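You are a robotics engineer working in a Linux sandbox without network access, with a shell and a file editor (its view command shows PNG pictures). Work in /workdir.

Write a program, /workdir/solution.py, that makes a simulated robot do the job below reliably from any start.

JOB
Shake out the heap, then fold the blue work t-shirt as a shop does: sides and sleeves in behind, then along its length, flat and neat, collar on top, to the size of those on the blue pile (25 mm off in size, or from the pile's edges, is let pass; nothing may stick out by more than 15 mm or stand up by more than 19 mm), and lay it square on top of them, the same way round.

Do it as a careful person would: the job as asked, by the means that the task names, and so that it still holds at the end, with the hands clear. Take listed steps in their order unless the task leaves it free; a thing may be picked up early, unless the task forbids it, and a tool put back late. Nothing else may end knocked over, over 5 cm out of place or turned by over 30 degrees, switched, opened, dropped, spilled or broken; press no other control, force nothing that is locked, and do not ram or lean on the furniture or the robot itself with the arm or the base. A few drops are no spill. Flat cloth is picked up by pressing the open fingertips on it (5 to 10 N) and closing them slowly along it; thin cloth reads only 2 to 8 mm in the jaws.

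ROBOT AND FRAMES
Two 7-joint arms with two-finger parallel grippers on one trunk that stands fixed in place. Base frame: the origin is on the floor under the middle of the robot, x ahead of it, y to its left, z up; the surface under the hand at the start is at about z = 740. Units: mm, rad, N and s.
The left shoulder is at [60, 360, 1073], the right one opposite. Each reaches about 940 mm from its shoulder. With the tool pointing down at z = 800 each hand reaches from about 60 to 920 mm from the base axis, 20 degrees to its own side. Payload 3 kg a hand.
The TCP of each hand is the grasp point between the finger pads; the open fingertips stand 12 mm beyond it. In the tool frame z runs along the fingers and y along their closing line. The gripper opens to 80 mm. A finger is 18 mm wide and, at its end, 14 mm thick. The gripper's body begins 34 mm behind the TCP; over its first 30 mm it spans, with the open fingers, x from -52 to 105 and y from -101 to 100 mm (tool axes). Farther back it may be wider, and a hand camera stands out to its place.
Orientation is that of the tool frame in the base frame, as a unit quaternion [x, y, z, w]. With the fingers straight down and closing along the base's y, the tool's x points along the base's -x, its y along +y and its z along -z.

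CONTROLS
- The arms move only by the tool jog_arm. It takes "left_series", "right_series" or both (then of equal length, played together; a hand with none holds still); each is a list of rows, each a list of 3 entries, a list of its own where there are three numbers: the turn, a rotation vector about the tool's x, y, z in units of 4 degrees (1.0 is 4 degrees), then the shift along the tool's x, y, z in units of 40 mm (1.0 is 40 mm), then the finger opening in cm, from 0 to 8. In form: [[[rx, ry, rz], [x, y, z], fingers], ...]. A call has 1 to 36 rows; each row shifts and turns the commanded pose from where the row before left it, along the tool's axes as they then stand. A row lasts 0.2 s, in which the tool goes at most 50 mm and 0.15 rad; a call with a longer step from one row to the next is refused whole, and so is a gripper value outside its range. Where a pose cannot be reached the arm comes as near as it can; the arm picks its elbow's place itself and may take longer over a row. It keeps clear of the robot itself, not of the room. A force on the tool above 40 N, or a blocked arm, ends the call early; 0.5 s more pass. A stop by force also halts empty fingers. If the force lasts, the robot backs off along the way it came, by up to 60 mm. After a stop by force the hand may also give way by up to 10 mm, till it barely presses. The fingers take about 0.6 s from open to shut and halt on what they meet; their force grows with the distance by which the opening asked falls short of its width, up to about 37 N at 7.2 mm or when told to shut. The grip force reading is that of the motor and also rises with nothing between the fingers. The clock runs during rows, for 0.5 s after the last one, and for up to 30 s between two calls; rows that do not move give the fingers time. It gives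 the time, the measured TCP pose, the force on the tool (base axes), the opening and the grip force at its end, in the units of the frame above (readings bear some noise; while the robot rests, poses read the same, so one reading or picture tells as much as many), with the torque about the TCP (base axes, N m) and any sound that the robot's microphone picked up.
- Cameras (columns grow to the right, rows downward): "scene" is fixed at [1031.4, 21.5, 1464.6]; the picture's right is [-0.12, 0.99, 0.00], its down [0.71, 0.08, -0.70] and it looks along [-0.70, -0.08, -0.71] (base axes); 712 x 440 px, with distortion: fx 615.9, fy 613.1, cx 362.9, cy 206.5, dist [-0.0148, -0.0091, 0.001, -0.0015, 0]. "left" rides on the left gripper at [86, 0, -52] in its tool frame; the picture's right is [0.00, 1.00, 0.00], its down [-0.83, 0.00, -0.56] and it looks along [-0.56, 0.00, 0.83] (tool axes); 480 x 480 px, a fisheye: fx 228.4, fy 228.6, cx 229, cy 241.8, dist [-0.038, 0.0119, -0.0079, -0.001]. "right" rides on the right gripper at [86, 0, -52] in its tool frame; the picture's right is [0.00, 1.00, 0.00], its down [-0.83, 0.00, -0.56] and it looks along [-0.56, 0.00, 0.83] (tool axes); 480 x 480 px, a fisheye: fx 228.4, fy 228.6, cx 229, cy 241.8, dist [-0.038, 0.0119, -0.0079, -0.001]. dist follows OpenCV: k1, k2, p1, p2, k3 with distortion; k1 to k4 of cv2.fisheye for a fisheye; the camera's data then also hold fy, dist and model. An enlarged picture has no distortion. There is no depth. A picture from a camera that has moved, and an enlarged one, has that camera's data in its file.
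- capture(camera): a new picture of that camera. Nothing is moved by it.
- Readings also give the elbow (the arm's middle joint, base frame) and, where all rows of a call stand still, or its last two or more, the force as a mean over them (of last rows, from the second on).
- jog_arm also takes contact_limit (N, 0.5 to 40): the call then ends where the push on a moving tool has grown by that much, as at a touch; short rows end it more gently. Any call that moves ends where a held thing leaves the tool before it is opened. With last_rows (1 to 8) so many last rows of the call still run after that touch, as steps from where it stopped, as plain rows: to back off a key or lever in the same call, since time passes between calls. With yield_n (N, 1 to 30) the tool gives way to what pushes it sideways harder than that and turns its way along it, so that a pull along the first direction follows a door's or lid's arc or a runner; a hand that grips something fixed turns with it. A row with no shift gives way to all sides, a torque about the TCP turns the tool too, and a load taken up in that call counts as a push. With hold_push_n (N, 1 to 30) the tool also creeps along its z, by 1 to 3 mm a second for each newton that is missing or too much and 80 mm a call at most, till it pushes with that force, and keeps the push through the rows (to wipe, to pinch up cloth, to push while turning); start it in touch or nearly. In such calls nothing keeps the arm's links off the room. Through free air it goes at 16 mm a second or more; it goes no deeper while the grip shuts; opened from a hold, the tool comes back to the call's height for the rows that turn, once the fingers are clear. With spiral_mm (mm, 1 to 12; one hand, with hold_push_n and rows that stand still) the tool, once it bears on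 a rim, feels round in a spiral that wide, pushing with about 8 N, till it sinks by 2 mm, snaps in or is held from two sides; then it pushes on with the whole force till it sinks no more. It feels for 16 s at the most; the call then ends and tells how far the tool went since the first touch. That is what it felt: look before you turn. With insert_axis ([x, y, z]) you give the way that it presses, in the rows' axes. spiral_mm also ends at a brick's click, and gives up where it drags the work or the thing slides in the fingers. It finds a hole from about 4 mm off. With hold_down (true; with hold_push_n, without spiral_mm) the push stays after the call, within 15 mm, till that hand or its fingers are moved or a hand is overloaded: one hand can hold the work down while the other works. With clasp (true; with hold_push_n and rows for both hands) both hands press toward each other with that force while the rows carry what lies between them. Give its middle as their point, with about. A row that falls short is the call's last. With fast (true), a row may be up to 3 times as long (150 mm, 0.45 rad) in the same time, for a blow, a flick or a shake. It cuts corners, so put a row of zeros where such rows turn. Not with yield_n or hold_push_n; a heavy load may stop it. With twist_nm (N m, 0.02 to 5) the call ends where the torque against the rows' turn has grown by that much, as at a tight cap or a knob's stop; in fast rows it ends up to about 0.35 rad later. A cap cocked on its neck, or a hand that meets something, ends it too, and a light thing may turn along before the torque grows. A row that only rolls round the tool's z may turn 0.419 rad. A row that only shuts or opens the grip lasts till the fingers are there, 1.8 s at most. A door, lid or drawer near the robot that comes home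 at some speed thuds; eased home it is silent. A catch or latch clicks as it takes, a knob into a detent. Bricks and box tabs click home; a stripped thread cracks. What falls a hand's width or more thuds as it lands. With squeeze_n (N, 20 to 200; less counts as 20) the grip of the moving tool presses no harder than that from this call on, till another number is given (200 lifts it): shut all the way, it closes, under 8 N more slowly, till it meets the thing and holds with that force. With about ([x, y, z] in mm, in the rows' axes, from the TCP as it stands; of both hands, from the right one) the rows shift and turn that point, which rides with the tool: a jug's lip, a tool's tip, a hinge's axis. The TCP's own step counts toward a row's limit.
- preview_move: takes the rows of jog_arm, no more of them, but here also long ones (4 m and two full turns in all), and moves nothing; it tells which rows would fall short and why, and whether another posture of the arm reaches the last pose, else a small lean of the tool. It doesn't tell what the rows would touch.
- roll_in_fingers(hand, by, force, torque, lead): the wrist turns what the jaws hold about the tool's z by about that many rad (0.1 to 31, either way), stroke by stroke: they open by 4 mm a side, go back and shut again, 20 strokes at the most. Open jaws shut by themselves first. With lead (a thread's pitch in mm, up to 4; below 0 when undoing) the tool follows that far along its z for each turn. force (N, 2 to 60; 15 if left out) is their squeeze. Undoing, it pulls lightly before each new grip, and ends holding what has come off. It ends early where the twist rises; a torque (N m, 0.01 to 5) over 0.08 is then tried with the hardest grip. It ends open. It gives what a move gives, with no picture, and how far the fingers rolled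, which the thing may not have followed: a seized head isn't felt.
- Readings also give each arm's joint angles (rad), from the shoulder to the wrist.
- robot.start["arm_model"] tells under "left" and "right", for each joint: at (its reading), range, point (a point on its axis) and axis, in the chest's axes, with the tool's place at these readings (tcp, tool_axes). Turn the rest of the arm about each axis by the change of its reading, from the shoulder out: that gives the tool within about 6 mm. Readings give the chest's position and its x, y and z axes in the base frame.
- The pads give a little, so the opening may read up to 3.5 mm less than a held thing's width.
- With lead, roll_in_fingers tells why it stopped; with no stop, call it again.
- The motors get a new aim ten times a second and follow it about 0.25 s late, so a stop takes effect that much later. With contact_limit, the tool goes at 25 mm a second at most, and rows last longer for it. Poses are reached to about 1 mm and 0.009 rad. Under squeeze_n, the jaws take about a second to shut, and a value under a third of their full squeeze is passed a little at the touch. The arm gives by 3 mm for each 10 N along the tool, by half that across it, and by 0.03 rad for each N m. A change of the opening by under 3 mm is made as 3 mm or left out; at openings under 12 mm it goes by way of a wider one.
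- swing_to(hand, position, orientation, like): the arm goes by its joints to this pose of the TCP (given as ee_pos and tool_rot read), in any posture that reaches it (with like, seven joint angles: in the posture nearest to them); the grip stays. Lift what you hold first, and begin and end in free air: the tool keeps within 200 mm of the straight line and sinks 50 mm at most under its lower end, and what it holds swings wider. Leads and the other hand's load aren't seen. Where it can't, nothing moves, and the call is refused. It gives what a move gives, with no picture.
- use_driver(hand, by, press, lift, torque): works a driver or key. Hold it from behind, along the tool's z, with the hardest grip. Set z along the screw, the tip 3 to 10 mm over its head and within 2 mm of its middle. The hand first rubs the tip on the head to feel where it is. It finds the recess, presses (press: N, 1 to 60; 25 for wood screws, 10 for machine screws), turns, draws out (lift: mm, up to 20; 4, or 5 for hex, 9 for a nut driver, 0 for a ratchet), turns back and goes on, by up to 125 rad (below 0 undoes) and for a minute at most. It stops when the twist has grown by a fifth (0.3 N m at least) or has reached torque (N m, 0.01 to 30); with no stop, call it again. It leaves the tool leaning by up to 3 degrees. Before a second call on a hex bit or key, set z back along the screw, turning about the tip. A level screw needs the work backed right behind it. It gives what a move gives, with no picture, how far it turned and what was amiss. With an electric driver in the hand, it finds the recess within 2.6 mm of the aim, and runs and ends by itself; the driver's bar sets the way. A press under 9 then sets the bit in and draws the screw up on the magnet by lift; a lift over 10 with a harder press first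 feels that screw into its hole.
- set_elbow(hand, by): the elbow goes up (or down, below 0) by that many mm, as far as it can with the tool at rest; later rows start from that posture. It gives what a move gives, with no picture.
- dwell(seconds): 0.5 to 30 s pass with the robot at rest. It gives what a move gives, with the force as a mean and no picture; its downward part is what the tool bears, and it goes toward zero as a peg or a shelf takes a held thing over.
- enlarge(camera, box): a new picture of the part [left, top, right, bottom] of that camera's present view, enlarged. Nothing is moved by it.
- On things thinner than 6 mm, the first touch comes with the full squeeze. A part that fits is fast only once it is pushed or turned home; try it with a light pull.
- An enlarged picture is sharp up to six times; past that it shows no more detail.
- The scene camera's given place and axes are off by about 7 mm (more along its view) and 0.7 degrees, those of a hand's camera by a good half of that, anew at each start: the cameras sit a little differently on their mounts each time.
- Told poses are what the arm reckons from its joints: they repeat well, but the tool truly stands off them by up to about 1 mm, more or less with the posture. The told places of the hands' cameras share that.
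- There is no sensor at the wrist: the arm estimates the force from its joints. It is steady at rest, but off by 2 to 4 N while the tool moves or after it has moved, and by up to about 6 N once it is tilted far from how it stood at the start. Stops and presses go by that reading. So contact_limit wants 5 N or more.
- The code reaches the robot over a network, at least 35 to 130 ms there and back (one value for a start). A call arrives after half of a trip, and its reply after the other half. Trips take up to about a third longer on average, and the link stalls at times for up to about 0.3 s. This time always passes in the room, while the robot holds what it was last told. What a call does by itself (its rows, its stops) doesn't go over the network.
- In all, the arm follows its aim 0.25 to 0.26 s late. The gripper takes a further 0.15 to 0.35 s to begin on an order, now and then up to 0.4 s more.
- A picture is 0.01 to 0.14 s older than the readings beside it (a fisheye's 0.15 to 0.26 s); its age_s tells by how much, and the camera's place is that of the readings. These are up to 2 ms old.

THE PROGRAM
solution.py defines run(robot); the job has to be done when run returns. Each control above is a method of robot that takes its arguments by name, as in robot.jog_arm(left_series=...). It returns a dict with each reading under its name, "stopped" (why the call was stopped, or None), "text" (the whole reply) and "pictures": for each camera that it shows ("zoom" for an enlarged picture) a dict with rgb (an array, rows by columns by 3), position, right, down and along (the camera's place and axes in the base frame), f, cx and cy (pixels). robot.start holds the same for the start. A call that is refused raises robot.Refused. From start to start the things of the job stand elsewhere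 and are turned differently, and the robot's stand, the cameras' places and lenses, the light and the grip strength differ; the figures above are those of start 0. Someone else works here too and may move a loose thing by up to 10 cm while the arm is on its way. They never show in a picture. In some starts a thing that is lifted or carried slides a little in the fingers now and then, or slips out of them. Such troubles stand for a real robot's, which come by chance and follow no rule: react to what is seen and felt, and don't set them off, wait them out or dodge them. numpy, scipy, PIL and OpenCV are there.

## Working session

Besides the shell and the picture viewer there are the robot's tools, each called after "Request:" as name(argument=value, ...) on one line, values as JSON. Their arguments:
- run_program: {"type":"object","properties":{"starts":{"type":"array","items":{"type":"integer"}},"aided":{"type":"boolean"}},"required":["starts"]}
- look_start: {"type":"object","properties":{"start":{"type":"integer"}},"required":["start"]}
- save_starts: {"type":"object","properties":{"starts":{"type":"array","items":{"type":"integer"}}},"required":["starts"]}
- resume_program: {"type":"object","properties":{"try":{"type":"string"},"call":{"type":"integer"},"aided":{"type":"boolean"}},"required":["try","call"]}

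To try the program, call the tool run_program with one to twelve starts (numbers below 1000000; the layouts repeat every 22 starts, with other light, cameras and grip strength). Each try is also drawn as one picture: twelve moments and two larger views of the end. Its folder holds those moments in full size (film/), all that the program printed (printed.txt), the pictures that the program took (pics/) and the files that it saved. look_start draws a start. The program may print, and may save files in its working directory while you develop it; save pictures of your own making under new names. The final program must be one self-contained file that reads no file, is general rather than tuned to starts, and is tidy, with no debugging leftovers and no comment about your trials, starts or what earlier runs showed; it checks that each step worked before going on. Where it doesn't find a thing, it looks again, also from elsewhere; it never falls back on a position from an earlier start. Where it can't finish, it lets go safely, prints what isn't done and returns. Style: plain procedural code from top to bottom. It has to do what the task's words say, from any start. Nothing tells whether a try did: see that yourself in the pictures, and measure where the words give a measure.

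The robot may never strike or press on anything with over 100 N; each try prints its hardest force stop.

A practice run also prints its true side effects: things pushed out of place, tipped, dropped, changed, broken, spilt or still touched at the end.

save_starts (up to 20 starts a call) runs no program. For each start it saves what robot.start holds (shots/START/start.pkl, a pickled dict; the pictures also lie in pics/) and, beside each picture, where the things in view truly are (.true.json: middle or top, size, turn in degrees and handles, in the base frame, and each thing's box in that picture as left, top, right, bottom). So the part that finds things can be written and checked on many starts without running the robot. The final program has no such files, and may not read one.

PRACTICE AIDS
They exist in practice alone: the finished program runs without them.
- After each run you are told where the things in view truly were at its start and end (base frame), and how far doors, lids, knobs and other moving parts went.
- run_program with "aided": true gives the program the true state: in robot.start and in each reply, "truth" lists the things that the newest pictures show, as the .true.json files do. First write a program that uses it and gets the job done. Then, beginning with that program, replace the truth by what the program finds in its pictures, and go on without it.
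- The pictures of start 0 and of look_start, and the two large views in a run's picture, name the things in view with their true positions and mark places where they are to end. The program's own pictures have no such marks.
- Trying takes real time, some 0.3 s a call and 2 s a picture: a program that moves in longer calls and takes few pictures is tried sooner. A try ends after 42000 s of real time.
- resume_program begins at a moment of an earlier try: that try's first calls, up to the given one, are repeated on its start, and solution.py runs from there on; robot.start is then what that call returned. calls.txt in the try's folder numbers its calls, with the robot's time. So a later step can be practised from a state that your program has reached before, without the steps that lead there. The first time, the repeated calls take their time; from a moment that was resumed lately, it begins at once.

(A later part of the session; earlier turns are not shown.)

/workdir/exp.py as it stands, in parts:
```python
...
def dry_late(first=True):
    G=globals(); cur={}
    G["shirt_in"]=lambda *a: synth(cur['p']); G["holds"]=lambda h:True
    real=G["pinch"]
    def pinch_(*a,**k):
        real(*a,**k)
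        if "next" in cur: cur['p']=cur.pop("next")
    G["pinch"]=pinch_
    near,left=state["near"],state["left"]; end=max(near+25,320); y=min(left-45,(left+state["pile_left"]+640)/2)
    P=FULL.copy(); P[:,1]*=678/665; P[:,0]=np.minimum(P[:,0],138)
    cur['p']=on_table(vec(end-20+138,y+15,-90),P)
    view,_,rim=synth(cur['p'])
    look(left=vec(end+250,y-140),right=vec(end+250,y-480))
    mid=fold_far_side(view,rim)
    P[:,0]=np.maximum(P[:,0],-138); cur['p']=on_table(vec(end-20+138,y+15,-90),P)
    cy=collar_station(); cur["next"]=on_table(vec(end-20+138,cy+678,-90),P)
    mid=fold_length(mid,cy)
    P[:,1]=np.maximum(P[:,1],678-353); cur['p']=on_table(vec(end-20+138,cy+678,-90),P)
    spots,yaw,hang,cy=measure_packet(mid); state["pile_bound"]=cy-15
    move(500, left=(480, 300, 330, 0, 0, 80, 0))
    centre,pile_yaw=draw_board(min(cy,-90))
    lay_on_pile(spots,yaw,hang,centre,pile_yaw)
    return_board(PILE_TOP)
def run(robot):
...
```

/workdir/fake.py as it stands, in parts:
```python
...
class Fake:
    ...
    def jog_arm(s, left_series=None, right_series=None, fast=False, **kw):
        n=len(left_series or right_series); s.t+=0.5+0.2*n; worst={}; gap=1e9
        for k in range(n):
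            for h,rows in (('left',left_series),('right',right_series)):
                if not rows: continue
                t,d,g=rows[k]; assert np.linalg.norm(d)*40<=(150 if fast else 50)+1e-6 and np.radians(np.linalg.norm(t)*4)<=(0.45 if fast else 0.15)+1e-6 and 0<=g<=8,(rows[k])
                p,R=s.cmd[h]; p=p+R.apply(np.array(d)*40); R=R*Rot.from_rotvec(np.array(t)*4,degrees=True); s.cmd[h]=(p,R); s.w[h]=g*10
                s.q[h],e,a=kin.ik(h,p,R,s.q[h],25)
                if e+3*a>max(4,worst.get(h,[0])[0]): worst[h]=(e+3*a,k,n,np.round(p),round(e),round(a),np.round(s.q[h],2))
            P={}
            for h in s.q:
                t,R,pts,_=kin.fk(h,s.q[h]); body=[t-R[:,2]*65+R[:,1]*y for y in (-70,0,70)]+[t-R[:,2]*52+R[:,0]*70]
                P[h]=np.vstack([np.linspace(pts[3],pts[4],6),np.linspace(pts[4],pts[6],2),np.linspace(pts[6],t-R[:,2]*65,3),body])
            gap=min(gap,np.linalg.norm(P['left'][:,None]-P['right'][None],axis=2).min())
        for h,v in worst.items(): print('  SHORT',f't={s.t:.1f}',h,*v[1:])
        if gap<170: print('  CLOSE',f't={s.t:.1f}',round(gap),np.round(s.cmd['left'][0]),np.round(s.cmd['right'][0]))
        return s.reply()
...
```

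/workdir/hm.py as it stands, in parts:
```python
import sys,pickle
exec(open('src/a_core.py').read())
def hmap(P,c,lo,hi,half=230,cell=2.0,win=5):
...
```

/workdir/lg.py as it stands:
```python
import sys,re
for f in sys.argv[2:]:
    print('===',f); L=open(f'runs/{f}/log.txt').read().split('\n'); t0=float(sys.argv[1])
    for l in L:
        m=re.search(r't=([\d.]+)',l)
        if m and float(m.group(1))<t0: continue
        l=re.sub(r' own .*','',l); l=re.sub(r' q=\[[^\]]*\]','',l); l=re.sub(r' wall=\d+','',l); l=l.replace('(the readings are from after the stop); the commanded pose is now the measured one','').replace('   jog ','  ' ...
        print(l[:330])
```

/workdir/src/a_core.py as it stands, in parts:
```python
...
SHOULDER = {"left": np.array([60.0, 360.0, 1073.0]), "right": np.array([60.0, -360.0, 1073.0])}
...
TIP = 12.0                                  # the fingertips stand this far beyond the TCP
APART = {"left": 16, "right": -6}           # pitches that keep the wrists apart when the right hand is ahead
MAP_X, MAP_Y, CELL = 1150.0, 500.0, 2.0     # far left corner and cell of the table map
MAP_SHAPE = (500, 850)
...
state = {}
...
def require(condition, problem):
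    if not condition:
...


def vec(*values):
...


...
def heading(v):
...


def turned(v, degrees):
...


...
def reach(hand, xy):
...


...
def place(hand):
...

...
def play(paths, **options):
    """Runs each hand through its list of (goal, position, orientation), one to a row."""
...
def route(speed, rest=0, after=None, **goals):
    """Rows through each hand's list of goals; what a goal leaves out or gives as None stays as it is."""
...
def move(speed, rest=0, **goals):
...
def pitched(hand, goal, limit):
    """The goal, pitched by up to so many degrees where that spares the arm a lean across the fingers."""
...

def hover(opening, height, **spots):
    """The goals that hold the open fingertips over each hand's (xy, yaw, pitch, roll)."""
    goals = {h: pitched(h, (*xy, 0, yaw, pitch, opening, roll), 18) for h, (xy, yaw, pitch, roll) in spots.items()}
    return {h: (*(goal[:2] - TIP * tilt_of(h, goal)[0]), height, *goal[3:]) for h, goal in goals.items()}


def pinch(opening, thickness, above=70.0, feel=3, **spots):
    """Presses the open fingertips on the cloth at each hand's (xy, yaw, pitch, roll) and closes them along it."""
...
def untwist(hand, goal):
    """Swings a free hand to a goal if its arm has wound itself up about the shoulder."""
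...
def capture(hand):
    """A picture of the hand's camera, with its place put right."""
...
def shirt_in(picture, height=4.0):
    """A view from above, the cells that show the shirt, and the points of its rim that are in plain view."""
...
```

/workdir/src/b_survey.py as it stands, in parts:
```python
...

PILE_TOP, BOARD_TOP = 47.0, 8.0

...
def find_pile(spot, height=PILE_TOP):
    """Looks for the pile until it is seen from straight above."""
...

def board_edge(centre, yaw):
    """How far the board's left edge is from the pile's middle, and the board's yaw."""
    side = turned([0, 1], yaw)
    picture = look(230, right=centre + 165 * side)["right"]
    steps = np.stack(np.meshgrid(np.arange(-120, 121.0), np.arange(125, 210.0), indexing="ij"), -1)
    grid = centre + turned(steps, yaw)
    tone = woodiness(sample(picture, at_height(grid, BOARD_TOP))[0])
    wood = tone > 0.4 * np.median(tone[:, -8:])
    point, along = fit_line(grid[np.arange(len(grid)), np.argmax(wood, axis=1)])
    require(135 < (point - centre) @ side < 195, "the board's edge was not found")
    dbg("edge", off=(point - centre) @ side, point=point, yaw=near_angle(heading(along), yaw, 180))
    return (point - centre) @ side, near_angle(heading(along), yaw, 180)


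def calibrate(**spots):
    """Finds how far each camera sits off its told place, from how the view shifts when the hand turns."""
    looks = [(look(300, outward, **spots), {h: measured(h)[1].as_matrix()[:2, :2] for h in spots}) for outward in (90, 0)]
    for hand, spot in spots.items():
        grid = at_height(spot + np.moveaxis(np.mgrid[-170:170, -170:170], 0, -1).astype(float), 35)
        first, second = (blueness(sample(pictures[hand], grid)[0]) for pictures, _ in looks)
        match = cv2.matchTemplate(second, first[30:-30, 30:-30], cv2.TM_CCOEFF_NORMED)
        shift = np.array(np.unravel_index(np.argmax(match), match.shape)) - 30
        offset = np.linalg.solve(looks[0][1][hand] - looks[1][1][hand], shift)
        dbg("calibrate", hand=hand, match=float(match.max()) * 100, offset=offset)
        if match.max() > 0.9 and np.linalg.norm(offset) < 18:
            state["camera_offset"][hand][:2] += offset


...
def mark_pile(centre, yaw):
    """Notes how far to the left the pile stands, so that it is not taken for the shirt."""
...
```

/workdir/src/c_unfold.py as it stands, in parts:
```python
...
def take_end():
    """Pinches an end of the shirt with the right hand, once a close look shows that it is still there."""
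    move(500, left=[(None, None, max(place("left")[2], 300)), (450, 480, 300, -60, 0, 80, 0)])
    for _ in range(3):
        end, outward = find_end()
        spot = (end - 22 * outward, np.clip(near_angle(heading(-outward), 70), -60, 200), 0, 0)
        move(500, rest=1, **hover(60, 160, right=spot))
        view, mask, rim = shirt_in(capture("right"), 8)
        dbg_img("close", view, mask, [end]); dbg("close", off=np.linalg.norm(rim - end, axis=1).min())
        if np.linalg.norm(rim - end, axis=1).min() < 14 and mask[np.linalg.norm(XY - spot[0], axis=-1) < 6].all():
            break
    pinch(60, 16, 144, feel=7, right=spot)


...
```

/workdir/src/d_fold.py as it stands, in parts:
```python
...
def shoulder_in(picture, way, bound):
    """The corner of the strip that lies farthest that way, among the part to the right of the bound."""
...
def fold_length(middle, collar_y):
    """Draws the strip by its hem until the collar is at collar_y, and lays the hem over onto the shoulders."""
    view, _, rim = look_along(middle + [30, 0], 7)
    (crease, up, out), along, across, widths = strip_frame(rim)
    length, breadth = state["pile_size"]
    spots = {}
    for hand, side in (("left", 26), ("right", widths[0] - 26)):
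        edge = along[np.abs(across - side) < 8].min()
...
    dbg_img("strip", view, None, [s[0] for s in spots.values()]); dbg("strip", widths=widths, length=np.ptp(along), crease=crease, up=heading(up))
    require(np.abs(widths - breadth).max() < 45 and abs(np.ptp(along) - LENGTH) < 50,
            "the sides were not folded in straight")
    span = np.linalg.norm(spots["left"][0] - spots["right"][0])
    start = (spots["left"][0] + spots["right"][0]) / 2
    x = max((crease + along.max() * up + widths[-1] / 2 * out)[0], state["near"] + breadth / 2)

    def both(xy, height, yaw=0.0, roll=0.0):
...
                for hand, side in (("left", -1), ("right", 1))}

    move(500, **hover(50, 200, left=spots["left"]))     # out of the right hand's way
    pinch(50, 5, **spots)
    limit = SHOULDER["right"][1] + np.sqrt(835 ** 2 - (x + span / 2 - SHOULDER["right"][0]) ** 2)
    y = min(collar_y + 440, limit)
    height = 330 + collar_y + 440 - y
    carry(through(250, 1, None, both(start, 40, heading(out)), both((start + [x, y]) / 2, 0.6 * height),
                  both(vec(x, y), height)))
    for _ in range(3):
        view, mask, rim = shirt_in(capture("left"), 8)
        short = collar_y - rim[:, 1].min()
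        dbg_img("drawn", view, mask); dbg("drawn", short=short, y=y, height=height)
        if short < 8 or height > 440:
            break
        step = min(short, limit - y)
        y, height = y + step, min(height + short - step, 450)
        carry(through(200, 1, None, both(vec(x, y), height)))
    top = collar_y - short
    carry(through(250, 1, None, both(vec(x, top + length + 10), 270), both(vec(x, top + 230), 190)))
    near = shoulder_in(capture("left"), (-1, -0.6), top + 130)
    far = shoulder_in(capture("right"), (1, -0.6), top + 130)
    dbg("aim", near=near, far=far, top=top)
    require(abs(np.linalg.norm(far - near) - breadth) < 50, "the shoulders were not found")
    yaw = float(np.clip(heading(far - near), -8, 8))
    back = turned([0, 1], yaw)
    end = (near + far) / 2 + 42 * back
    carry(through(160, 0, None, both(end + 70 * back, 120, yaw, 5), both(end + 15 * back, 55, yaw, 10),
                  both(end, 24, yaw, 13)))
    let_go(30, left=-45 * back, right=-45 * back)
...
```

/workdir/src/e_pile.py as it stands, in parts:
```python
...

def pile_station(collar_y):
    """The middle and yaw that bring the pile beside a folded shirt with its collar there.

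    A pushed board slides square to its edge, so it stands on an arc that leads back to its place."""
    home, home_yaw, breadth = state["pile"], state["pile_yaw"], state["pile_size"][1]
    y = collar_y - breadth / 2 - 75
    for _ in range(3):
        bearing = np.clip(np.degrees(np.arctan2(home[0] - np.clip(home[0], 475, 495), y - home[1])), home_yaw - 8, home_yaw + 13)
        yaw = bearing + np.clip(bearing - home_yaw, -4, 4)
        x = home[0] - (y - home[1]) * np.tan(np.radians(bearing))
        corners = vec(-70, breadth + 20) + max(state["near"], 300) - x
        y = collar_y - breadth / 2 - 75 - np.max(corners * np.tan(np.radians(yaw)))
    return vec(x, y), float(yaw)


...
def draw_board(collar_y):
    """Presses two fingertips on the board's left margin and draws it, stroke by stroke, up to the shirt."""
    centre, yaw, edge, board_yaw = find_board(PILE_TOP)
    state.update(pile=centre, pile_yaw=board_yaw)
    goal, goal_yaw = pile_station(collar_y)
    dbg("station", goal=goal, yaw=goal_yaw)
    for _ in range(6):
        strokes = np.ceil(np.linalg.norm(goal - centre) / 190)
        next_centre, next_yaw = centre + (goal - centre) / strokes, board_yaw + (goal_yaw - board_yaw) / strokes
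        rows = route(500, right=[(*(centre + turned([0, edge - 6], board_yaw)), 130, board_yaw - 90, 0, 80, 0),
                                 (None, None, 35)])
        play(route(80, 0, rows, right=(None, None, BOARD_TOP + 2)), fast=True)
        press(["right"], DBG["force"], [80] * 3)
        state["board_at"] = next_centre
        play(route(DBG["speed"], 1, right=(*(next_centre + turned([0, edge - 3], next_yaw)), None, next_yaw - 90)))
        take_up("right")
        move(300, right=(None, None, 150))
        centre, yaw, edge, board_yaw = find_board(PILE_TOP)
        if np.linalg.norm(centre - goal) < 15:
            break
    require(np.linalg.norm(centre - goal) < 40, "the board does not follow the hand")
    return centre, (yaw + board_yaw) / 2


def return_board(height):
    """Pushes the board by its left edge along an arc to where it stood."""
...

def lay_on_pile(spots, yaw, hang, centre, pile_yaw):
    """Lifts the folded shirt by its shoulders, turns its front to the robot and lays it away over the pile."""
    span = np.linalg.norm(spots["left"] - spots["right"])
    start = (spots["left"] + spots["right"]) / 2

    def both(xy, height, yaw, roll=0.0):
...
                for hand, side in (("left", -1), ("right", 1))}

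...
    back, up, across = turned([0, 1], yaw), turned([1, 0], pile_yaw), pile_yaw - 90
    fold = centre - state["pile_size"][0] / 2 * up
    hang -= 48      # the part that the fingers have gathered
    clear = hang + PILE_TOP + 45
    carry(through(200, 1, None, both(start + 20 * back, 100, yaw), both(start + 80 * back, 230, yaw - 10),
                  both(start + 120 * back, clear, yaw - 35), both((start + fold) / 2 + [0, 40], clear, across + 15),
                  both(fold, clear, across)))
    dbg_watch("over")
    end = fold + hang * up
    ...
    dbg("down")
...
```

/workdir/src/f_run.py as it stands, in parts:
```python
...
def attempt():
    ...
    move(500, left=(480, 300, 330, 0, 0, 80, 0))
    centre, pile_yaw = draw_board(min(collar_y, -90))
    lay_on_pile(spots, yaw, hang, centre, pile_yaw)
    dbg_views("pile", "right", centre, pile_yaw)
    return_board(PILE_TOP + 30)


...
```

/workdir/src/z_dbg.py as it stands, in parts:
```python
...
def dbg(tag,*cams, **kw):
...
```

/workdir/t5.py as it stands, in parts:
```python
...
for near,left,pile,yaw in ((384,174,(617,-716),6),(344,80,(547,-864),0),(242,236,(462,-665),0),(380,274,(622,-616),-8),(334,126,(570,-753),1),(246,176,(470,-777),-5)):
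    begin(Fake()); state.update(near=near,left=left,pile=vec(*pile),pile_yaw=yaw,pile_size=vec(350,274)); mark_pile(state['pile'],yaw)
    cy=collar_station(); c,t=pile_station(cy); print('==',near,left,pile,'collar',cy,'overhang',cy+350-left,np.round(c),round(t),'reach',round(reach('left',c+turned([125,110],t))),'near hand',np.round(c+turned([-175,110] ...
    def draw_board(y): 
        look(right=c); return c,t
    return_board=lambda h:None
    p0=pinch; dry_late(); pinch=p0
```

```bash
cd /workdir && python3 lg.py 60 021_start10 021_start0 | cut -c1-260
```

```text
=== 021_start10
  t=60.5 rows=3 | l [480,300,1083] err=[0,0,1] 0.4deg F=[2,-2,-2] w=79.9 
  t=62.3 rows=5 | r [641,-751,1088] err=[1,1,-1] 0.1deg F=[0,0,0] w=79.6 
[pile] t=62.3 centre=[568.8,-752.3] yaw=2.0 size=[341.4,271.7] true=[([572,-752,777],2.0),([588,-745,757],0.0),([578,-748,744],1.0)]
  t=63.9 rows=4 | r [635,-587,982] err=[-1,1,0] 0.3deg F=[1,2,0] w=79.6 
[edge] t=63.9 off=165.7 point=[533.6,-587.7] yaw=0.6
[station] t=63.9 goal=[495.0,-403.2] yaw=15.9
  t=66.3 rows=9 | r [567,-593,763] err=[0,0,1] 0.4deg F=[0,0,0] w=79.6 
  t=67.2 rows=0 | r [567,-594,760] err=[-1,-1,-2] 0.3deg F=[0,1,1] w=79.6 !! stopped in row 2 (right hand): the force on the tool passed its limit at 40 N 
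  t=69.6 rows=9 | r [509,-416,760] err=[0,0,0] 0.2deg F=[0,0,0] w=79.6 
  t=70.8 rows=3 | r [509,-416,902] err=[0,0,0] 0.3deg F=[0,0,-1] w=79.6 
  t=72.9 rows=8 | r [605,-579,1089] err=[0,-1,0] 0.3deg F=[0,1,-1] w=79.6 
  t=74.5 rows=4 | r [639,-742,1089] err=[0,0,0] 0.2deg F=[-1,0,-1] w=79.6 
[pile] t=74.5 centre=[569.0,-751.7] yaw=2.1 size=[339.5,270.0] true=[([572,-752,777],2.0),([588,-745,757],0.0),([578,-748,744],1.0)]
  t=76.0 rows=4 | r [636,-587,982] err=[0,0,0] 0.3deg F=[0,1,-1] w=79.6 
[edge] t=76.0 off=164.3 point=[562.8,-587.5] yaw=0.8
  t=78.5 rows=9 | r [567,-593,762] err=[0,1,0] 0.1deg F=[-1,-1,1] w=79.6 
  t=79.6 rows=0 | r [567,-593,760] err=[1,0,-2] 0.1deg F=[-10,4,23] w=79.6 
  t=82.0 rows=9 | r [512,-424,760] err=[4,-7,0] 0.6deg F=[4,-15,21] w=78.8 
  t=83.2 rows=3 | r [508,-418,892] err=[-4,6,-10] 0.3deg F=[0,0,0] w=79.6 
  t=85.3 rows=8 | r [605,-579,1088] err=[0,-2,-1] 0.4deg F=[0,0,-1] w=79.6 
[pile] t=85.3 centre=[527.5,-586.3] yaw=7.2 size=[341.1,270.6] true=[([532,-586,777],7.0),([547,-573,757],5.0),([538,-581,744],6.0)]
  t=86.8 rows=4 | r [580,-422,982] err=[0,1,0] 0.4deg F=[0,0,0] w=79.6 
[edge] t=86.8 off=163.5 point=[507.1,-424.0] yaw=5.9
  t=89.2 rows=9 | r [513,-431,763] err=[1,-1,1] 0.4deg F=[0,0,0] w=79.6 
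  t=90.3 rows=0 | r [513,-430,760] err=[1,-1,-2] 0.0deg F=[-2,0,21] w=79.2 
  t=92.7 rows=9 | r [454,-252,760] err=[3,-3,0] 0.4deg F=[2,-12,23] w=79.2 
  t=93.8 rows=3 | r [451,-248,893] err=[-2,4,-9] 0.2deg F=[1,0,-2] w=79.6 
  t=95.8 rows=7 | r [568,-403,1090] err=[0,0,1] 0.3deg F=[0,-1,-1] w=79.6 
[pile] t=95.8 centre=[478.8,-414.4] yaw=8.6 size=[341.2,270.4] true=[([482,-414,777],9.0),([496,-399,757],6.0),([488,-409,744],7.0)]
  t=97.2 rows=4 | r [527,-252,981] err=[0,-1,-1] 0.4deg F=[0,0,-1] w=79.6 
[edge] t=97.2 off=163.1 point=[478.2,-249.6] yaw=7.2
  t=99.7 rows=9 | r [458,-258,762] err=[-1,1,0] 0.1deg F=[0,1,0] w=79.6 
  t=100.6 rows=0 | r [459,-258,760] err=[0,1,-2] 0.2deg F=[0,0,0] w=79.6 !! stopped in row 2 (right hand): the force on the tool passed its limit at 40 N 
  t=101.7 rows=3 | r [451,-249,760] err=[0,0,0] 0.1deg F=[0,0,0] w=79.6 
  t=102.9 rows=3 | r [451,-249,902] err=[0,0,0] 0.2deg F=[-1,1,-1] w=79.6 
  t=104.9 rows=7 | r [568,-403,1089] err=[0,0,0] 0.2deg F=[0,0,0] w=79.6 
[pile] t=104.9 centre=[478.6,-414.3] yaw=8.6 size=[341.5,270.7] true=[([482,-414,777],9.0),([496,-399,757],6.0),([488,-409,744],7.0)]
  t=106.3 rows=4 | r [527,-250,982] err=[0,1,0] 0.3deg F=[-1,1,-1] w=79.6 
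[edge] t=106.3 off=163.8 point=[471.1,-249.8] yaw=7.4
  t=108.8 rows=9 | r [459,-257,762] err=[1,1,0] 0.4deg F=[0,0,0] w=79.6 
  t=109.7 rows=0 | r [458,-258,760] err=[0,0,-2] 0.4deg F=[-1,-1,0] w=79.6 !! stopped in row 2 (right hand): the force on the tool passed its limit at 40 N 
  t=110.8 rows=3 | r [451,-248,760] err=[0,0,0] 0.2deg F=[0,0,0] w=79.6 
  t=112.0 rows=3 | r [451,-248,901] err=[1,0,-1] 0.3deg F=[0,0,-1] w=79.6 
  t=114.0 rows=7 | r [568,-403,1090] err=[0,0,1] 0.0deg F=[-1,0,-1] w=79.6 
[pile] t=114.0 centre=[478.7,-414.6] yaw=8.7 size=[341.6,270.6] true=[([482,-414,777],9.0),([496,-399,757],6.0),([488,-409,744],7.0)]
  t=115.4 rows=4 | r [527,-252,982] err=[0,-1,0] 0.1deg F=[-1,0,0] w=79.6 
[edge] t=115.4 off=163.4 point=[477.7,-249.4] yaw=7.3
  t=117.9 rows=9 | r [460,-258,761] err=[1,0,-1] 0.3deg F=[1,1,0] w=79.6 
  t=119.1 rows=0 | r [460,-258,760] err=[1,0,-2] 0.1deg F=[-4,0,24] w=79.9 
  t=120.3 rows=3 | r [454,-252,760] err=[3,-3,0] 0.4deg F=[7,-10,21] w=78.8 
  t=121.4 rows=3 | r [450,-249,895] err=[-4,2,-7] 0.4deg F=[0,1,-1] w=79.6 
  t=123.4 rows=7 | r [568,-404,1088] err=[0,-1,-1] 0.4deg F=[0,0,-1] w=79.6 
[pile] t=123.4 centre=[478.8,-414.3] yaw=8.6 size=[341.2,270.6] true=[([482,-414,777],9.0),([496,-399,757],6.0),([488,-409,744],7.0)]
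  t=124.8 rows=4 | r [527,-251,981] err=[0,1,-1] 0.2deg F=[0,0,0] w=79.6 
[edge] t=124.8 off=164.4 point=[477.9,-248.2] yaw=7.3
  t=127.3 rows=8 | l [366,-109,763] err=[1,-2,1] 0.4deg F=[-1,-1,0] w=64.1 | r [586,-111,762] err=[1,-2,0] 0.4deg F=[1,1,0] w=63.4 
  t=130.0 rows=0 | l [368,-107,756] err=[3,0,-6] 0.5deg F=[-1,1,5] w=0.0 | r [585,-109,756] err=[0,0,-6] 0.5deg F=[-2,-1,5] w=0.0 
[pinched] t=130.0
  t=136.1 rows=27 | l [295,-332,1119] err=[-1,-1,-4] 0.5deg F=[0,-1,1] w=0.0 | r [328,-547,1120] err=[3,-2,-3] 0.6deg F=[0,0,0] w=0.0 
[over] t=136.1
  t=141.1 rows=21 | l [572,-294,814] err=[0,-1,1] 0.4deg F=[0,0,0] w=0.0 | r [604,-505,814] err=[2,1,2] 0.4deg F=[0,0,0] w=0.0 
[down] t=141.1
  t=143.1 rows=4 | l [572,-294,814] err=[0,-2,1] 0.3deg F=[0,0,0] w=29.9 | r [604,-506,815] err=[2,0,2] 0.4deg F=[1,0,0] w=29.9 
  t=144.4 rows=4 | l [617,-288,934] err=[0,-2,1] 0.3deg F=[2,0,0] w=29.9 | r [648,-500,935] err=[1,0,2] 0.5deg F=[0,0,-1] w=29.9 
  t=146.7 rows=7 | l [479,250,1083] err=[-1,0,1] 0.4deg F=[1,-2,-1] w=79.9 
  t=151.1 rows=0 | r [551,-414,1089] err=[0,0,0] 0.0deg F=[0,-1,-1] w=29.9 
  t=152.8 rows=3 | r [553,-414,1089] err=[1,0,0] 0.3deg F=[1,0,-1] w=79.9 
[pile] t=152.8 centre=[477.6,-414.9] yaw=8.7 size=[340.0,270.8] true=[([482,-414,777],9.0),([496,-399,757],6.0),([488,-409,744],7.0)]
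  t=154.2 rows=4 | r [526,-251,982] err=[1,0,0] 0.3deg F=[0,1,-1] w=79.9 
[edge] t=154.2 off=163.8 point=[481.3,-248.7] yaw=7.4
  t=158.9 rows=11 | r [453,-224,756] err=[0,0,0] 0.2deg F=[-2,1,1] w=79.9 
  t=162.7 rows=14 | r [501,-590,756] err=[0,1,1] 0.3deg F=[-1,2,0] w=79.9 
  t=164.2 rows=5 | r [499,-571,943] err=[0,0,1] 0.2deg F=[0,0,-2] w=79.9 
  t=167.7 rows=0 | r [643,-752,1088] err=[0,0,0] 0.0deg F=[0,2,-2] w=79.9 
  t=168.9 rows=3 | r [640,-753,1090] err=[-1,0,1] 0.5deg F=[0,0,-2] w=79.9 
[pile] t=168.9 centre=[569.8,-751.9] yaw=24.3 size=[340.6,270.9] true=[([573,-751,777],24.0),([582,-750,757],22.0),([577,-744,744],23.0)]
  t=170.6 rows=4 | r [576,-602,982] err=[1,0,0] 0.4deg F=[-1,0,-1] w=79.9 
[edge] t=170.6 off=163.6 point=[502.4,-602.8] yaw=23.1
[returned] t=170.6 off=[1.0,0.4] turn=22.5
[end] t=170.6 true=[([573,-751,777],24.0),([582,-750,757],22.0),([577,-744,744],23.0)]

=== 021_start0
  t=61.1 rows=5 | l [600,47,1052] err=[-1,0,0] 0.3deg F=[0,1,0] w=79.6 
[packet] t=61.1 size=[354.0,276.0] widths=[276.0,276.0,276.0,276.0,276.0,276.0,276.0,276.0] ends=[330.0,328.0] up=-90.0
  t=62.9 rows=3 | l [480,299,1081] err=[0,-1,-1] 0.6deg F=[0,0,1] w=79.6 
  t=64.7 rows=5 | r [689,-713,1090] err=[1,1,1] 0.2deg F=[-1,-1,0] w=80.0 
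[pile] t=64.7 centre=[616.0,-713.9] yaw=7.0 size=[348.4,278.4] true=[([619,-714,777],7.0),([634,-700,757],5.0),([625,-709,744],6.0)]
  t=66.3 rows=4 | r [668,-550,981] err=[-1,0,-1] 0.3deg F=[0,-1,0] w=80.0 
[edge] t=66.3 off=163.7 point=[596.0,-551.4] yaw=5.5
[station] t=66.3 goal=[514.9,-412.1] yaw=22.5
  t=68.7 rows=9 | r [602,-557,762] err=[1,0,0] 0.3deg F=[-2,0,0] w=80.0 
  t=69.8 rows=0 | r [602,-557,760] err=[1,0,-2] 0.1deg F=[-11,2,22] w=80.0 
  t=72.0 rows=8 | r [530,-411,760] err=[4,-4,0] 0.4deg F=[1,-9,22] w=79.6 
  t=73.2 rows=3 | r [526,-408,891] err=[-4,2,-11] 0.5deg F=[-1,0,1] w=80.0 
  t=75.1 rows=7 | r [639,-563,1089] err=[0,0,0] 0.2deg F=[-2,-2,0] w=80.0 
[pile] t=75.1 centre=[561.9,-568.9] yaw=12.5 size=[349.7,277.4] true=[([566,-568,777],13.0),([579,-556,757],11.0),([572,-563,744],12.0)]
  t=76.6 rows=4 | r [599,-408,982] err=[0,0,0] 0.3deg F=[-1,0,1] w=80.0 
[edge] t=76.6 off=164.2 point=[538.0,-406.0] yaw=11.2
  t=79.0 rows=9 | r [532,-414,762] err=[1,0,0] 0.2deg F=[0,-2,1] w=80.0 
  t=80.2 rows=0 | r [532,-413,760] err=[1,0,-2] 0.2deg F=[-8,-1,22] w=79.6 
  t=82.5 rows=9 | r [457,-268,760] err=[3,-4,0] 0.2deg F=[2,-12,21] w=80.0 
  t=83.7 rows=3 | r [453,-264,893] err=[-4,3,-9] 0.2deg F=[-2,-2,0] w=80.0 
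  t=85.6 rows=7 | r [589,-412,1089] err=[1,0,0] 0.5deg F=[-1,-1,1] w=80.0 
[pile] t=85.6 centre=[512.6,-419.6] yaw=21.3 size=[349.1,276.8] true=[([516,-419,777],22.0),([526,-415,757],19.0),([520,-412,744],21.0)]
  t=87.1 rows=4 | r [526,-267,982] err=[0,-1,0] 0.2deg F=[-2,-1,0] w=80.0 
[edge] t=87.1 off=163.8 point=[480.1,-256.4] yaw=19.9
  t=89.4 rows=8 | l [417,-84,762] err=[0,1,0] 0.6deg F=[2,1,5] w=64.0 | r [638,-84,762] err=[0,0,0] 0.3deg F=[0,-1,2] w=64.0 
  t=91.8 rows=0 | l [416,-84,756] err=[0,2,-6] 0.5deg F=[-1,-2,4] w=0.0 | r [637,-83,756] err=[0,1,-6] 0.3deg F=[-1,0,2] w=0.0 
[pinched] t=91.8
  t=98.4 rows=29 | l [313,-381,1122] err=[1,-1,-3] 0.5deg F=[-1,1,0] w=0.0 | r [390,-583,1124] err=[2,-1,-1] 0.3deg F=[-1,-1,1] w=0.0 
[over] t=98.4
  t=103.2 rows=21 | l [575,-282,813] err=[0,-2,0] 0.4deg F=[-1,0,1] w=0.0 | r [651,-482,813] err=[0,1,0] 0.3deg F=[0,-1,0] w=0.0 
[down] t=103.2
  t=105.0 rows=4 | l [575,-281,813] err=[0,0,0] 0.3deg F=[-1,1,0] w=30.0 | r [651,-482,814] err=[0,1,1] 0.4deg F=[0,-1,0] w=30.0 
  t=106.5 rows=4 | l [618,-264,932] err=[0,0,-1] 0.3deg F=[-1,0,0] w=30.0 | r [694,-466,934] err=[0,1,1] 0.3deg F=[-1,-1,0] w=30.0 
  t=109.2 rows=6 | l [481,249,1083] err=[1,-1,1] 0.2deg F=[-1,0,0] w=80.0 
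  t=111.2 rows=7 | r [586,-420,1088] err=[0,-1,-1] 0.3deg F=[-1,-1,0] w=80.0 
[pile] t=111.2 centre=[511.4,-419.7] yaw=21.2 size=[349.6,277.8] true=[([516,-419,777],22.0),([526,-415,757],19.0),([520,-412,744],21.0)]
  t=112.6 rows=4 | r [525,-266,982] err=[0,0,0] 0.2deg F=[-2,-1,0] w=80.0 
[edge] t=112.6 off=162.0 point=[477.2,-259.2] yaw=21.9
  t=116.7 rows=10 | r [441,-243,755] err=[0,0,0] 0.4deg F=[-1,0,0] w=80.0 
  t=120.0 rows=14 | r [566,-550,754] err=[0,1,0] 0.5deg F=[-3,4,0] w=80.0 
  t=121.6 rows=5 | r [556,-533,942] err=[-1,-1,0] 0.2deg F=[-1,0,-1] w=80.0 
  t=125.1 rows=0 | r [689,-714,1089] err=[0,0,0] 0.0deg F=[0,0,0] w=80.0 
  t=126.3 rows=3 | r [689,-713,1089] err=[0,1,0] 0.2deg F=[-1,-2,0] w=80.0 
[pile] t=126.3 centre=[621.3,-716.4] yaw=18.6 size=[349.6,277.6] true=[([625,-716,777],19.0),([635,-709,757],16.0),([629,-710,744],18.0)]
  t=127.9 rows=4 | r [641,-560,982] err=[0,0,0] 0.2deg F=[-1,-1,0] w=80.0 
[edge] t=127.9 off=163.7 point=[569.1,-561.2] yaw=17.4
[returned] t=127.9 off=[5.3,-2.5] turn=11.9
[end] t=127.9 true=[([625,-716,777],19.0),([635,-709,757],16.0),([629,-710,744],18.0)]
```

```bash
cd /workdir && python3 - <<'E'
import pickle,glob,cv2,numpy as np
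ims=[]
for s in (0,4,5,8,10,1):
    f=sorted(glob.glob(f'runs/021_start{s}/k*.pkl'))
    P=pickle.load(open(f[3],'rb'))[0]
    ims.append(P['right']['rgb'][...,::-1])
cv2.imwrite('m.png',np.vstack([np.hstack(ims[:3]),np.hstack(ims[3:])]))
E
```

```text
(no output)
```

View /workdir/m.png

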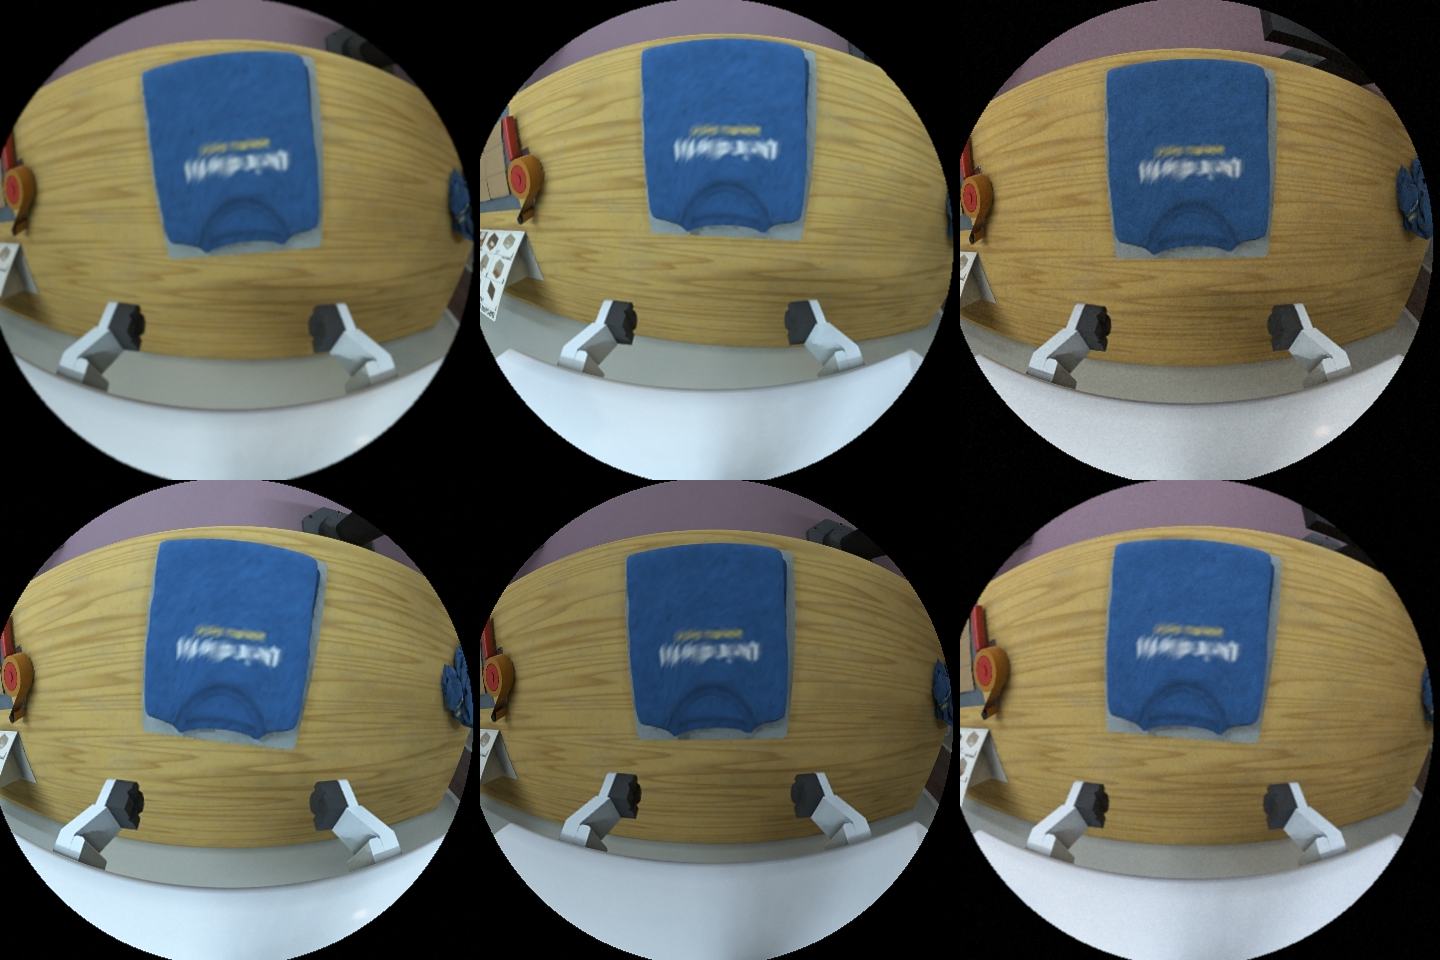

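```bash
cd /workdir && python3 - <<'E'
def sub(p,*pairs):
    s=open(p).read()
    for a,b in pairs:
        assert s.count(a)==1,(p,a,s.count(a)); s=s.replace(a,b)
    open(p,'w').write(s)
def cut(p,a,b,new=''):
    s=open(p).read(); i=s.index(a); j=s.index(b,i); open(p,'w').write(s[:i]+new+s[j:])
cut('src/b_survey.py','def board_edge','def calibrate')
sub('src/b_survey.py',("PILE_TOP, BOARD_TOP = 47.0, 8.0","PILE_TOP, BOARD_EDGE = 47.0, 160.0      # the pile's height, and half the width of the board under it"))
cut('src/e_pile.py','def pile_station','def lay_on_pile','''def laying_reach(centre, yaw):
    """How far the left hand has to reach to lay the shirt on a pile that stands so."""
    return reach("left", centre + turned([125, 110], yaw))


def pile_station(collar_y):
    """The middle and yaw that bring the pile beside a folded shirt with its collar there.

    A pushed board slides square to its edge, so it can go along an arc and come back the same way."""
    home, home_yaw, breadth = state["pile"], state["pile_yaw"], state["pile_size"][1]
    options = []
    for bend in range(-12, 23, 2):
        centre = home
        for _ in range(3):
            corners = vec(0, breadth) + max(state["near"], 300) - centre[0]
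            y = collar_y - breadth / 2 - 75 - np.max(corners * np.tan(np.radians(home_yaw + bend)))
            centre = vec(home[0] - (y - home[1]) * np.tan(np.radians(home_yaw + bend / 2)), y)
        nearest = min((centre + turned([-175, side], home_yaw + bend))[0] for side in (-110, 110))
        cost = laying_reach(centre, home_yaw + bend) + 3 * max(300 - nearest, 0) + abs(bend)
        options.append((cost, centre, home_yaw + bend))
    return min(options, key=lambda option: option[0])[1:]


def collar_station():
    """Where the folded shirt's collar has to lie for the left hand to reach over the pile beside it."""
    last = min(state["left"] + 60 - state["pile_size"][0], -70)
    return next((y for y in np.arange(-180, last, 5) if laying_reach(*pile_station(y)) < 815), last)


def find_board(height):
    """The middle and yaw of the pile as it stands now."""
    centre, yaw, _ = find_pile(state["pile_now"], height)
    state["pile_now"] = centre
    mark_pile(centre, yaw)
    return centre, yaw


def push_board(goal, side, pitch, height):
    """Pushes the board by its left (side 1) or right (side -1) edge along an arc; gives the pile's middle and yaw."""
    centre, yaw = find_board(height)
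    for _ in range(3):
        distance = side * (centre - goal) @ turned([0, 1], yaw)
        if distance < 12:
            break
        bend = np.clip(2 * (heading(side * (centre - goal)) - 90 - yaw), -distance / 11, distance / 11)
        distance /= np.cos(np.radians(bend / 2))
        path = []
        for share, gap in [(0, 30)] + [(share, 9) for share in np.linspace(0, 1, 7)] + [(1, 35)]:
            middle = centre - turned([0, side * share * distance], yaw + share * bend / 2)
            spots = middle + turned([(-along, side * (BOARD_EDGE + gap)) for along in range(0, 121, 5)], yaw + share * bend)
            spot = spots[np.argmin(np.maximum(reach("right", spots), 772))]
            path.append((*spot, 3, yaw + share * bend - 90 * side, pitch, 80, 0))
        above = (*path[0][:2], height + 110, *path[0][3:])
        untwist("right", above)
        move(500, right=[(None, None, max(place("right")[2], above[2])), above])
        move(200, right=(None, None, 18))
        play(route(100, right=path[0]), contact_limit=20)
        state["pile_now"] = goal
        play(route(150, 0, route(80, right=path[1]), right=path[2:]))
        move(300, right=(None, None, height + 130))
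        centre, yaw = find_board(height)
    dbg("pushed", off=centre - goal, yaw=yaw, home_yaw=state["pile_yaw"])
    require(np.linalg.norm(centre - goal) < 40, "the board did not go where it was pushed")
    return centre, yaw


''')
sub('src/b_survey.py',("state.update(pile=centre, pile_yaw","state.update(pile=centre, pile_now=centre, pile_yaw"))
sub('src/a_core.py',('''APART = {"left": 16, "right": -6}           # pitches that keep the wrists apart when the right hand is ahead
''','''NEAR_PITCH, FAR_PITCH = 16, -6              # these keep the wrists apart when one hand works ahead of the other
'''),
('''def hover(opening''','''def in_line(near, far, span, xy, height, yaw, roll=0.0):
    """Goals for two hands that hold an edge between them, one ahead of the other at yaw 0."""
    half = turned([span / 2, 0], yaw)
    return {near: pitched(near, (*(xy - half), height, yaw, NEAR_PITCH, 0, roll), 34),
            far: pitched(far, (*(xy + half), height, yaw, FAR_PITCH, 0, roll), 34)}


def hover(opening'''))
sub('src/d_fold.py',
('''    for hand, side in (("left", 26), ("right", widths[0] - 26)):
        edge = along[np.abs(across - side) < 8].min()
        spots[hand] = (crease + side * out + (edge + 15) * up, heading(out), APART[hand], -6)''',
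'''    for hand, side, pitch in (("right", 26, NEAR_PITCH), ("left", widths[0] - 26, FAR_PITCH)):
        edge = along[np.abs(across - side) < 8].min()
        spots[hand] = (crease + side * out + (edge + 15) * up, heading(out), pitch, -6)'''),
('''        return {hand: (*(xy + turned([side * span / 2, 0], yaw)), height, yaw, APART[hand], 0, roll)
                for hand, side in (("left", -1), ("right", 1))}
''','''        return in_line("right", "left", span, xy, height, yaw, roll)
'''),
('''    limit = SHOULDER["right"][1] + np.sqrt(835 ** 2 - (x + span / 2 - SHOULDER["right"][0]) ** 2)''',
'''    limit = SHOULDER["right"][1] + np.sqrt(800 ** 2 - (x - span / 2 - SHOULDER["right"][0]) ** 2)'''),
('''shirt_in(capture("left"), 8)
        short''','''shirt_in(capture("right"), 8)
        short'''),
('''near = shoulder_in(capture("left")''','''near = shoulder_in(capture("right")'''),
('''far = shoulder_in(capture("right")''','''far = shoulder_in(capture("left")'''))
sub('src/e_pile.py',
('''        return {hand: pitched(hand, (*(xy + turned([side * span / 2, 0], yaw)), height, yaw, APART[hand], 0, roll), 34)
                for hand, side in (("left", -1), ("right", 1))}
''','''        return in_line("left", "right", span, xy, height, yaw, roll)
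'''),
('''pinch(64, 7, 110, **{hand: (spot, yaw, APART[hand], 11) for hand, spot in spots.items()})''',
'''pinch(64, 7, 110, left=(spots["left"], yaw, NEAR_PITCH, 11), right=(spots["right"], yaw, FAR_PITCH, 11))'''))
sub('src/f_run.py',
('''    centre, pile_yaw = draw_board(min(collar_y, -90))
''','''    state["pile"], state["pile_yaw"] = find_board(PILE_TOP)
    centre, pile_yaw = push_board(pile_station(min(collar_y, -60))[0], -1, 4, PILE_TOP)
'''),
("return_board(PILE_TOP + 30)",'push_board(state["pile"], 1, 17, PILE_TOP + 30)'))
for f in ('dry.py','exp019.py'):
    sub(f,("centre,pile_yaw=draw_board(min(cy,-90))","centre,pile_yaw=push_board(pile_station(cy)[0],-1,4,PILE_TOP)"),("return_board(PILE_TOP)",'push_board(state["pile"],1,17,PILE_TOP)'))
sub('t5.py',("def draw_board(y): ","def push_board(*a): "),("    return_board=lambda h:None\n",""),("pile=vec(*pile),","pile=vec(*pile),pile_now=vec(*pile),"))
s=open('exp.py').read(); open('exp.py','w').write(open('dry.py').read()+s[s.index('def run'):])
E
cp exp.py exp019.py; sed -i 's/if gap<170/if gap<150/' fake.py; ./build.sh && python3 t5.py
```

```text
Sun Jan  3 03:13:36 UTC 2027
== 384 174 (617, -716) collar -135.0 overhang 41.0 [ 525. -416.] 28 reach 812 near hand [ 319. -401.]
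  CLOSE t=17.3 135 [641. 130. 760.] [413. 130. 760.]
  CLOSE t=21.9 134 [ 640.  305. 1082.] [ 416.  305. 1082.]
  CLOSE t=30.4 139 [640. -82. 866.] [ 560. -480. 1052.]
== 344 80 (547, -864) collar -210.0 overhang 60.0 [ 496. -452.] 14 reach 859 near hand [ 300. -388.]
  CLOSE t=17.7 135 [601.   8. 760.] [373.   8. 760.]
  CLOSE t=30.4 147 [ 600. -158.  866.] [ 560. -480. 1052.]
  swing right 0 0
== 242 236 (462, -665) collar -155 overhang -41 [ 462. -367.] 0 reach 811 near hand [ 287. -257.]
  CLOSE t=16.9 135 [551. 186. 760.] [323. 186. 760.]
  CLOSE t=21.3 150 [ 550.  285. 1082.] [ 326.  285. 1082.]
== 380 274 (622, -616) collar -70 overhang 6 [ 605. -294.] 14 reach 823 near hand [ 409. -230.]
  CLOSE t=16.9 135 [637. 230. 760.] [409. 230. 760.]
  CLOSE t=21.5 133 [ 636.  358. 1094.] [ 412.  358. 1094.]
  CLOSE t=23.4 144 [636. 160. 942.] [412. 160. 942.]
== 334 126 (570, -753) collar -164.0 overhang 60.0 [ 504. -416.] 21 reach 817 near hand [ 302. -376.]
  CLOSE t=17.3 135 [589.  82. 760.] [361.  82. 760.]
  swing right 0 0
== 246 176 (470, -777) collar -140.0 overhang 34.0 [ 485. -354.] 1 reach 814 near hand [ 308. -247.]
  CLOSE t=17.1 135 [551. 108. 760.] [323. 108. 760.]
  CLOSE t=21.7 144 [ 550.  300. 1082.] [ 326.  300. 1082.]
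```

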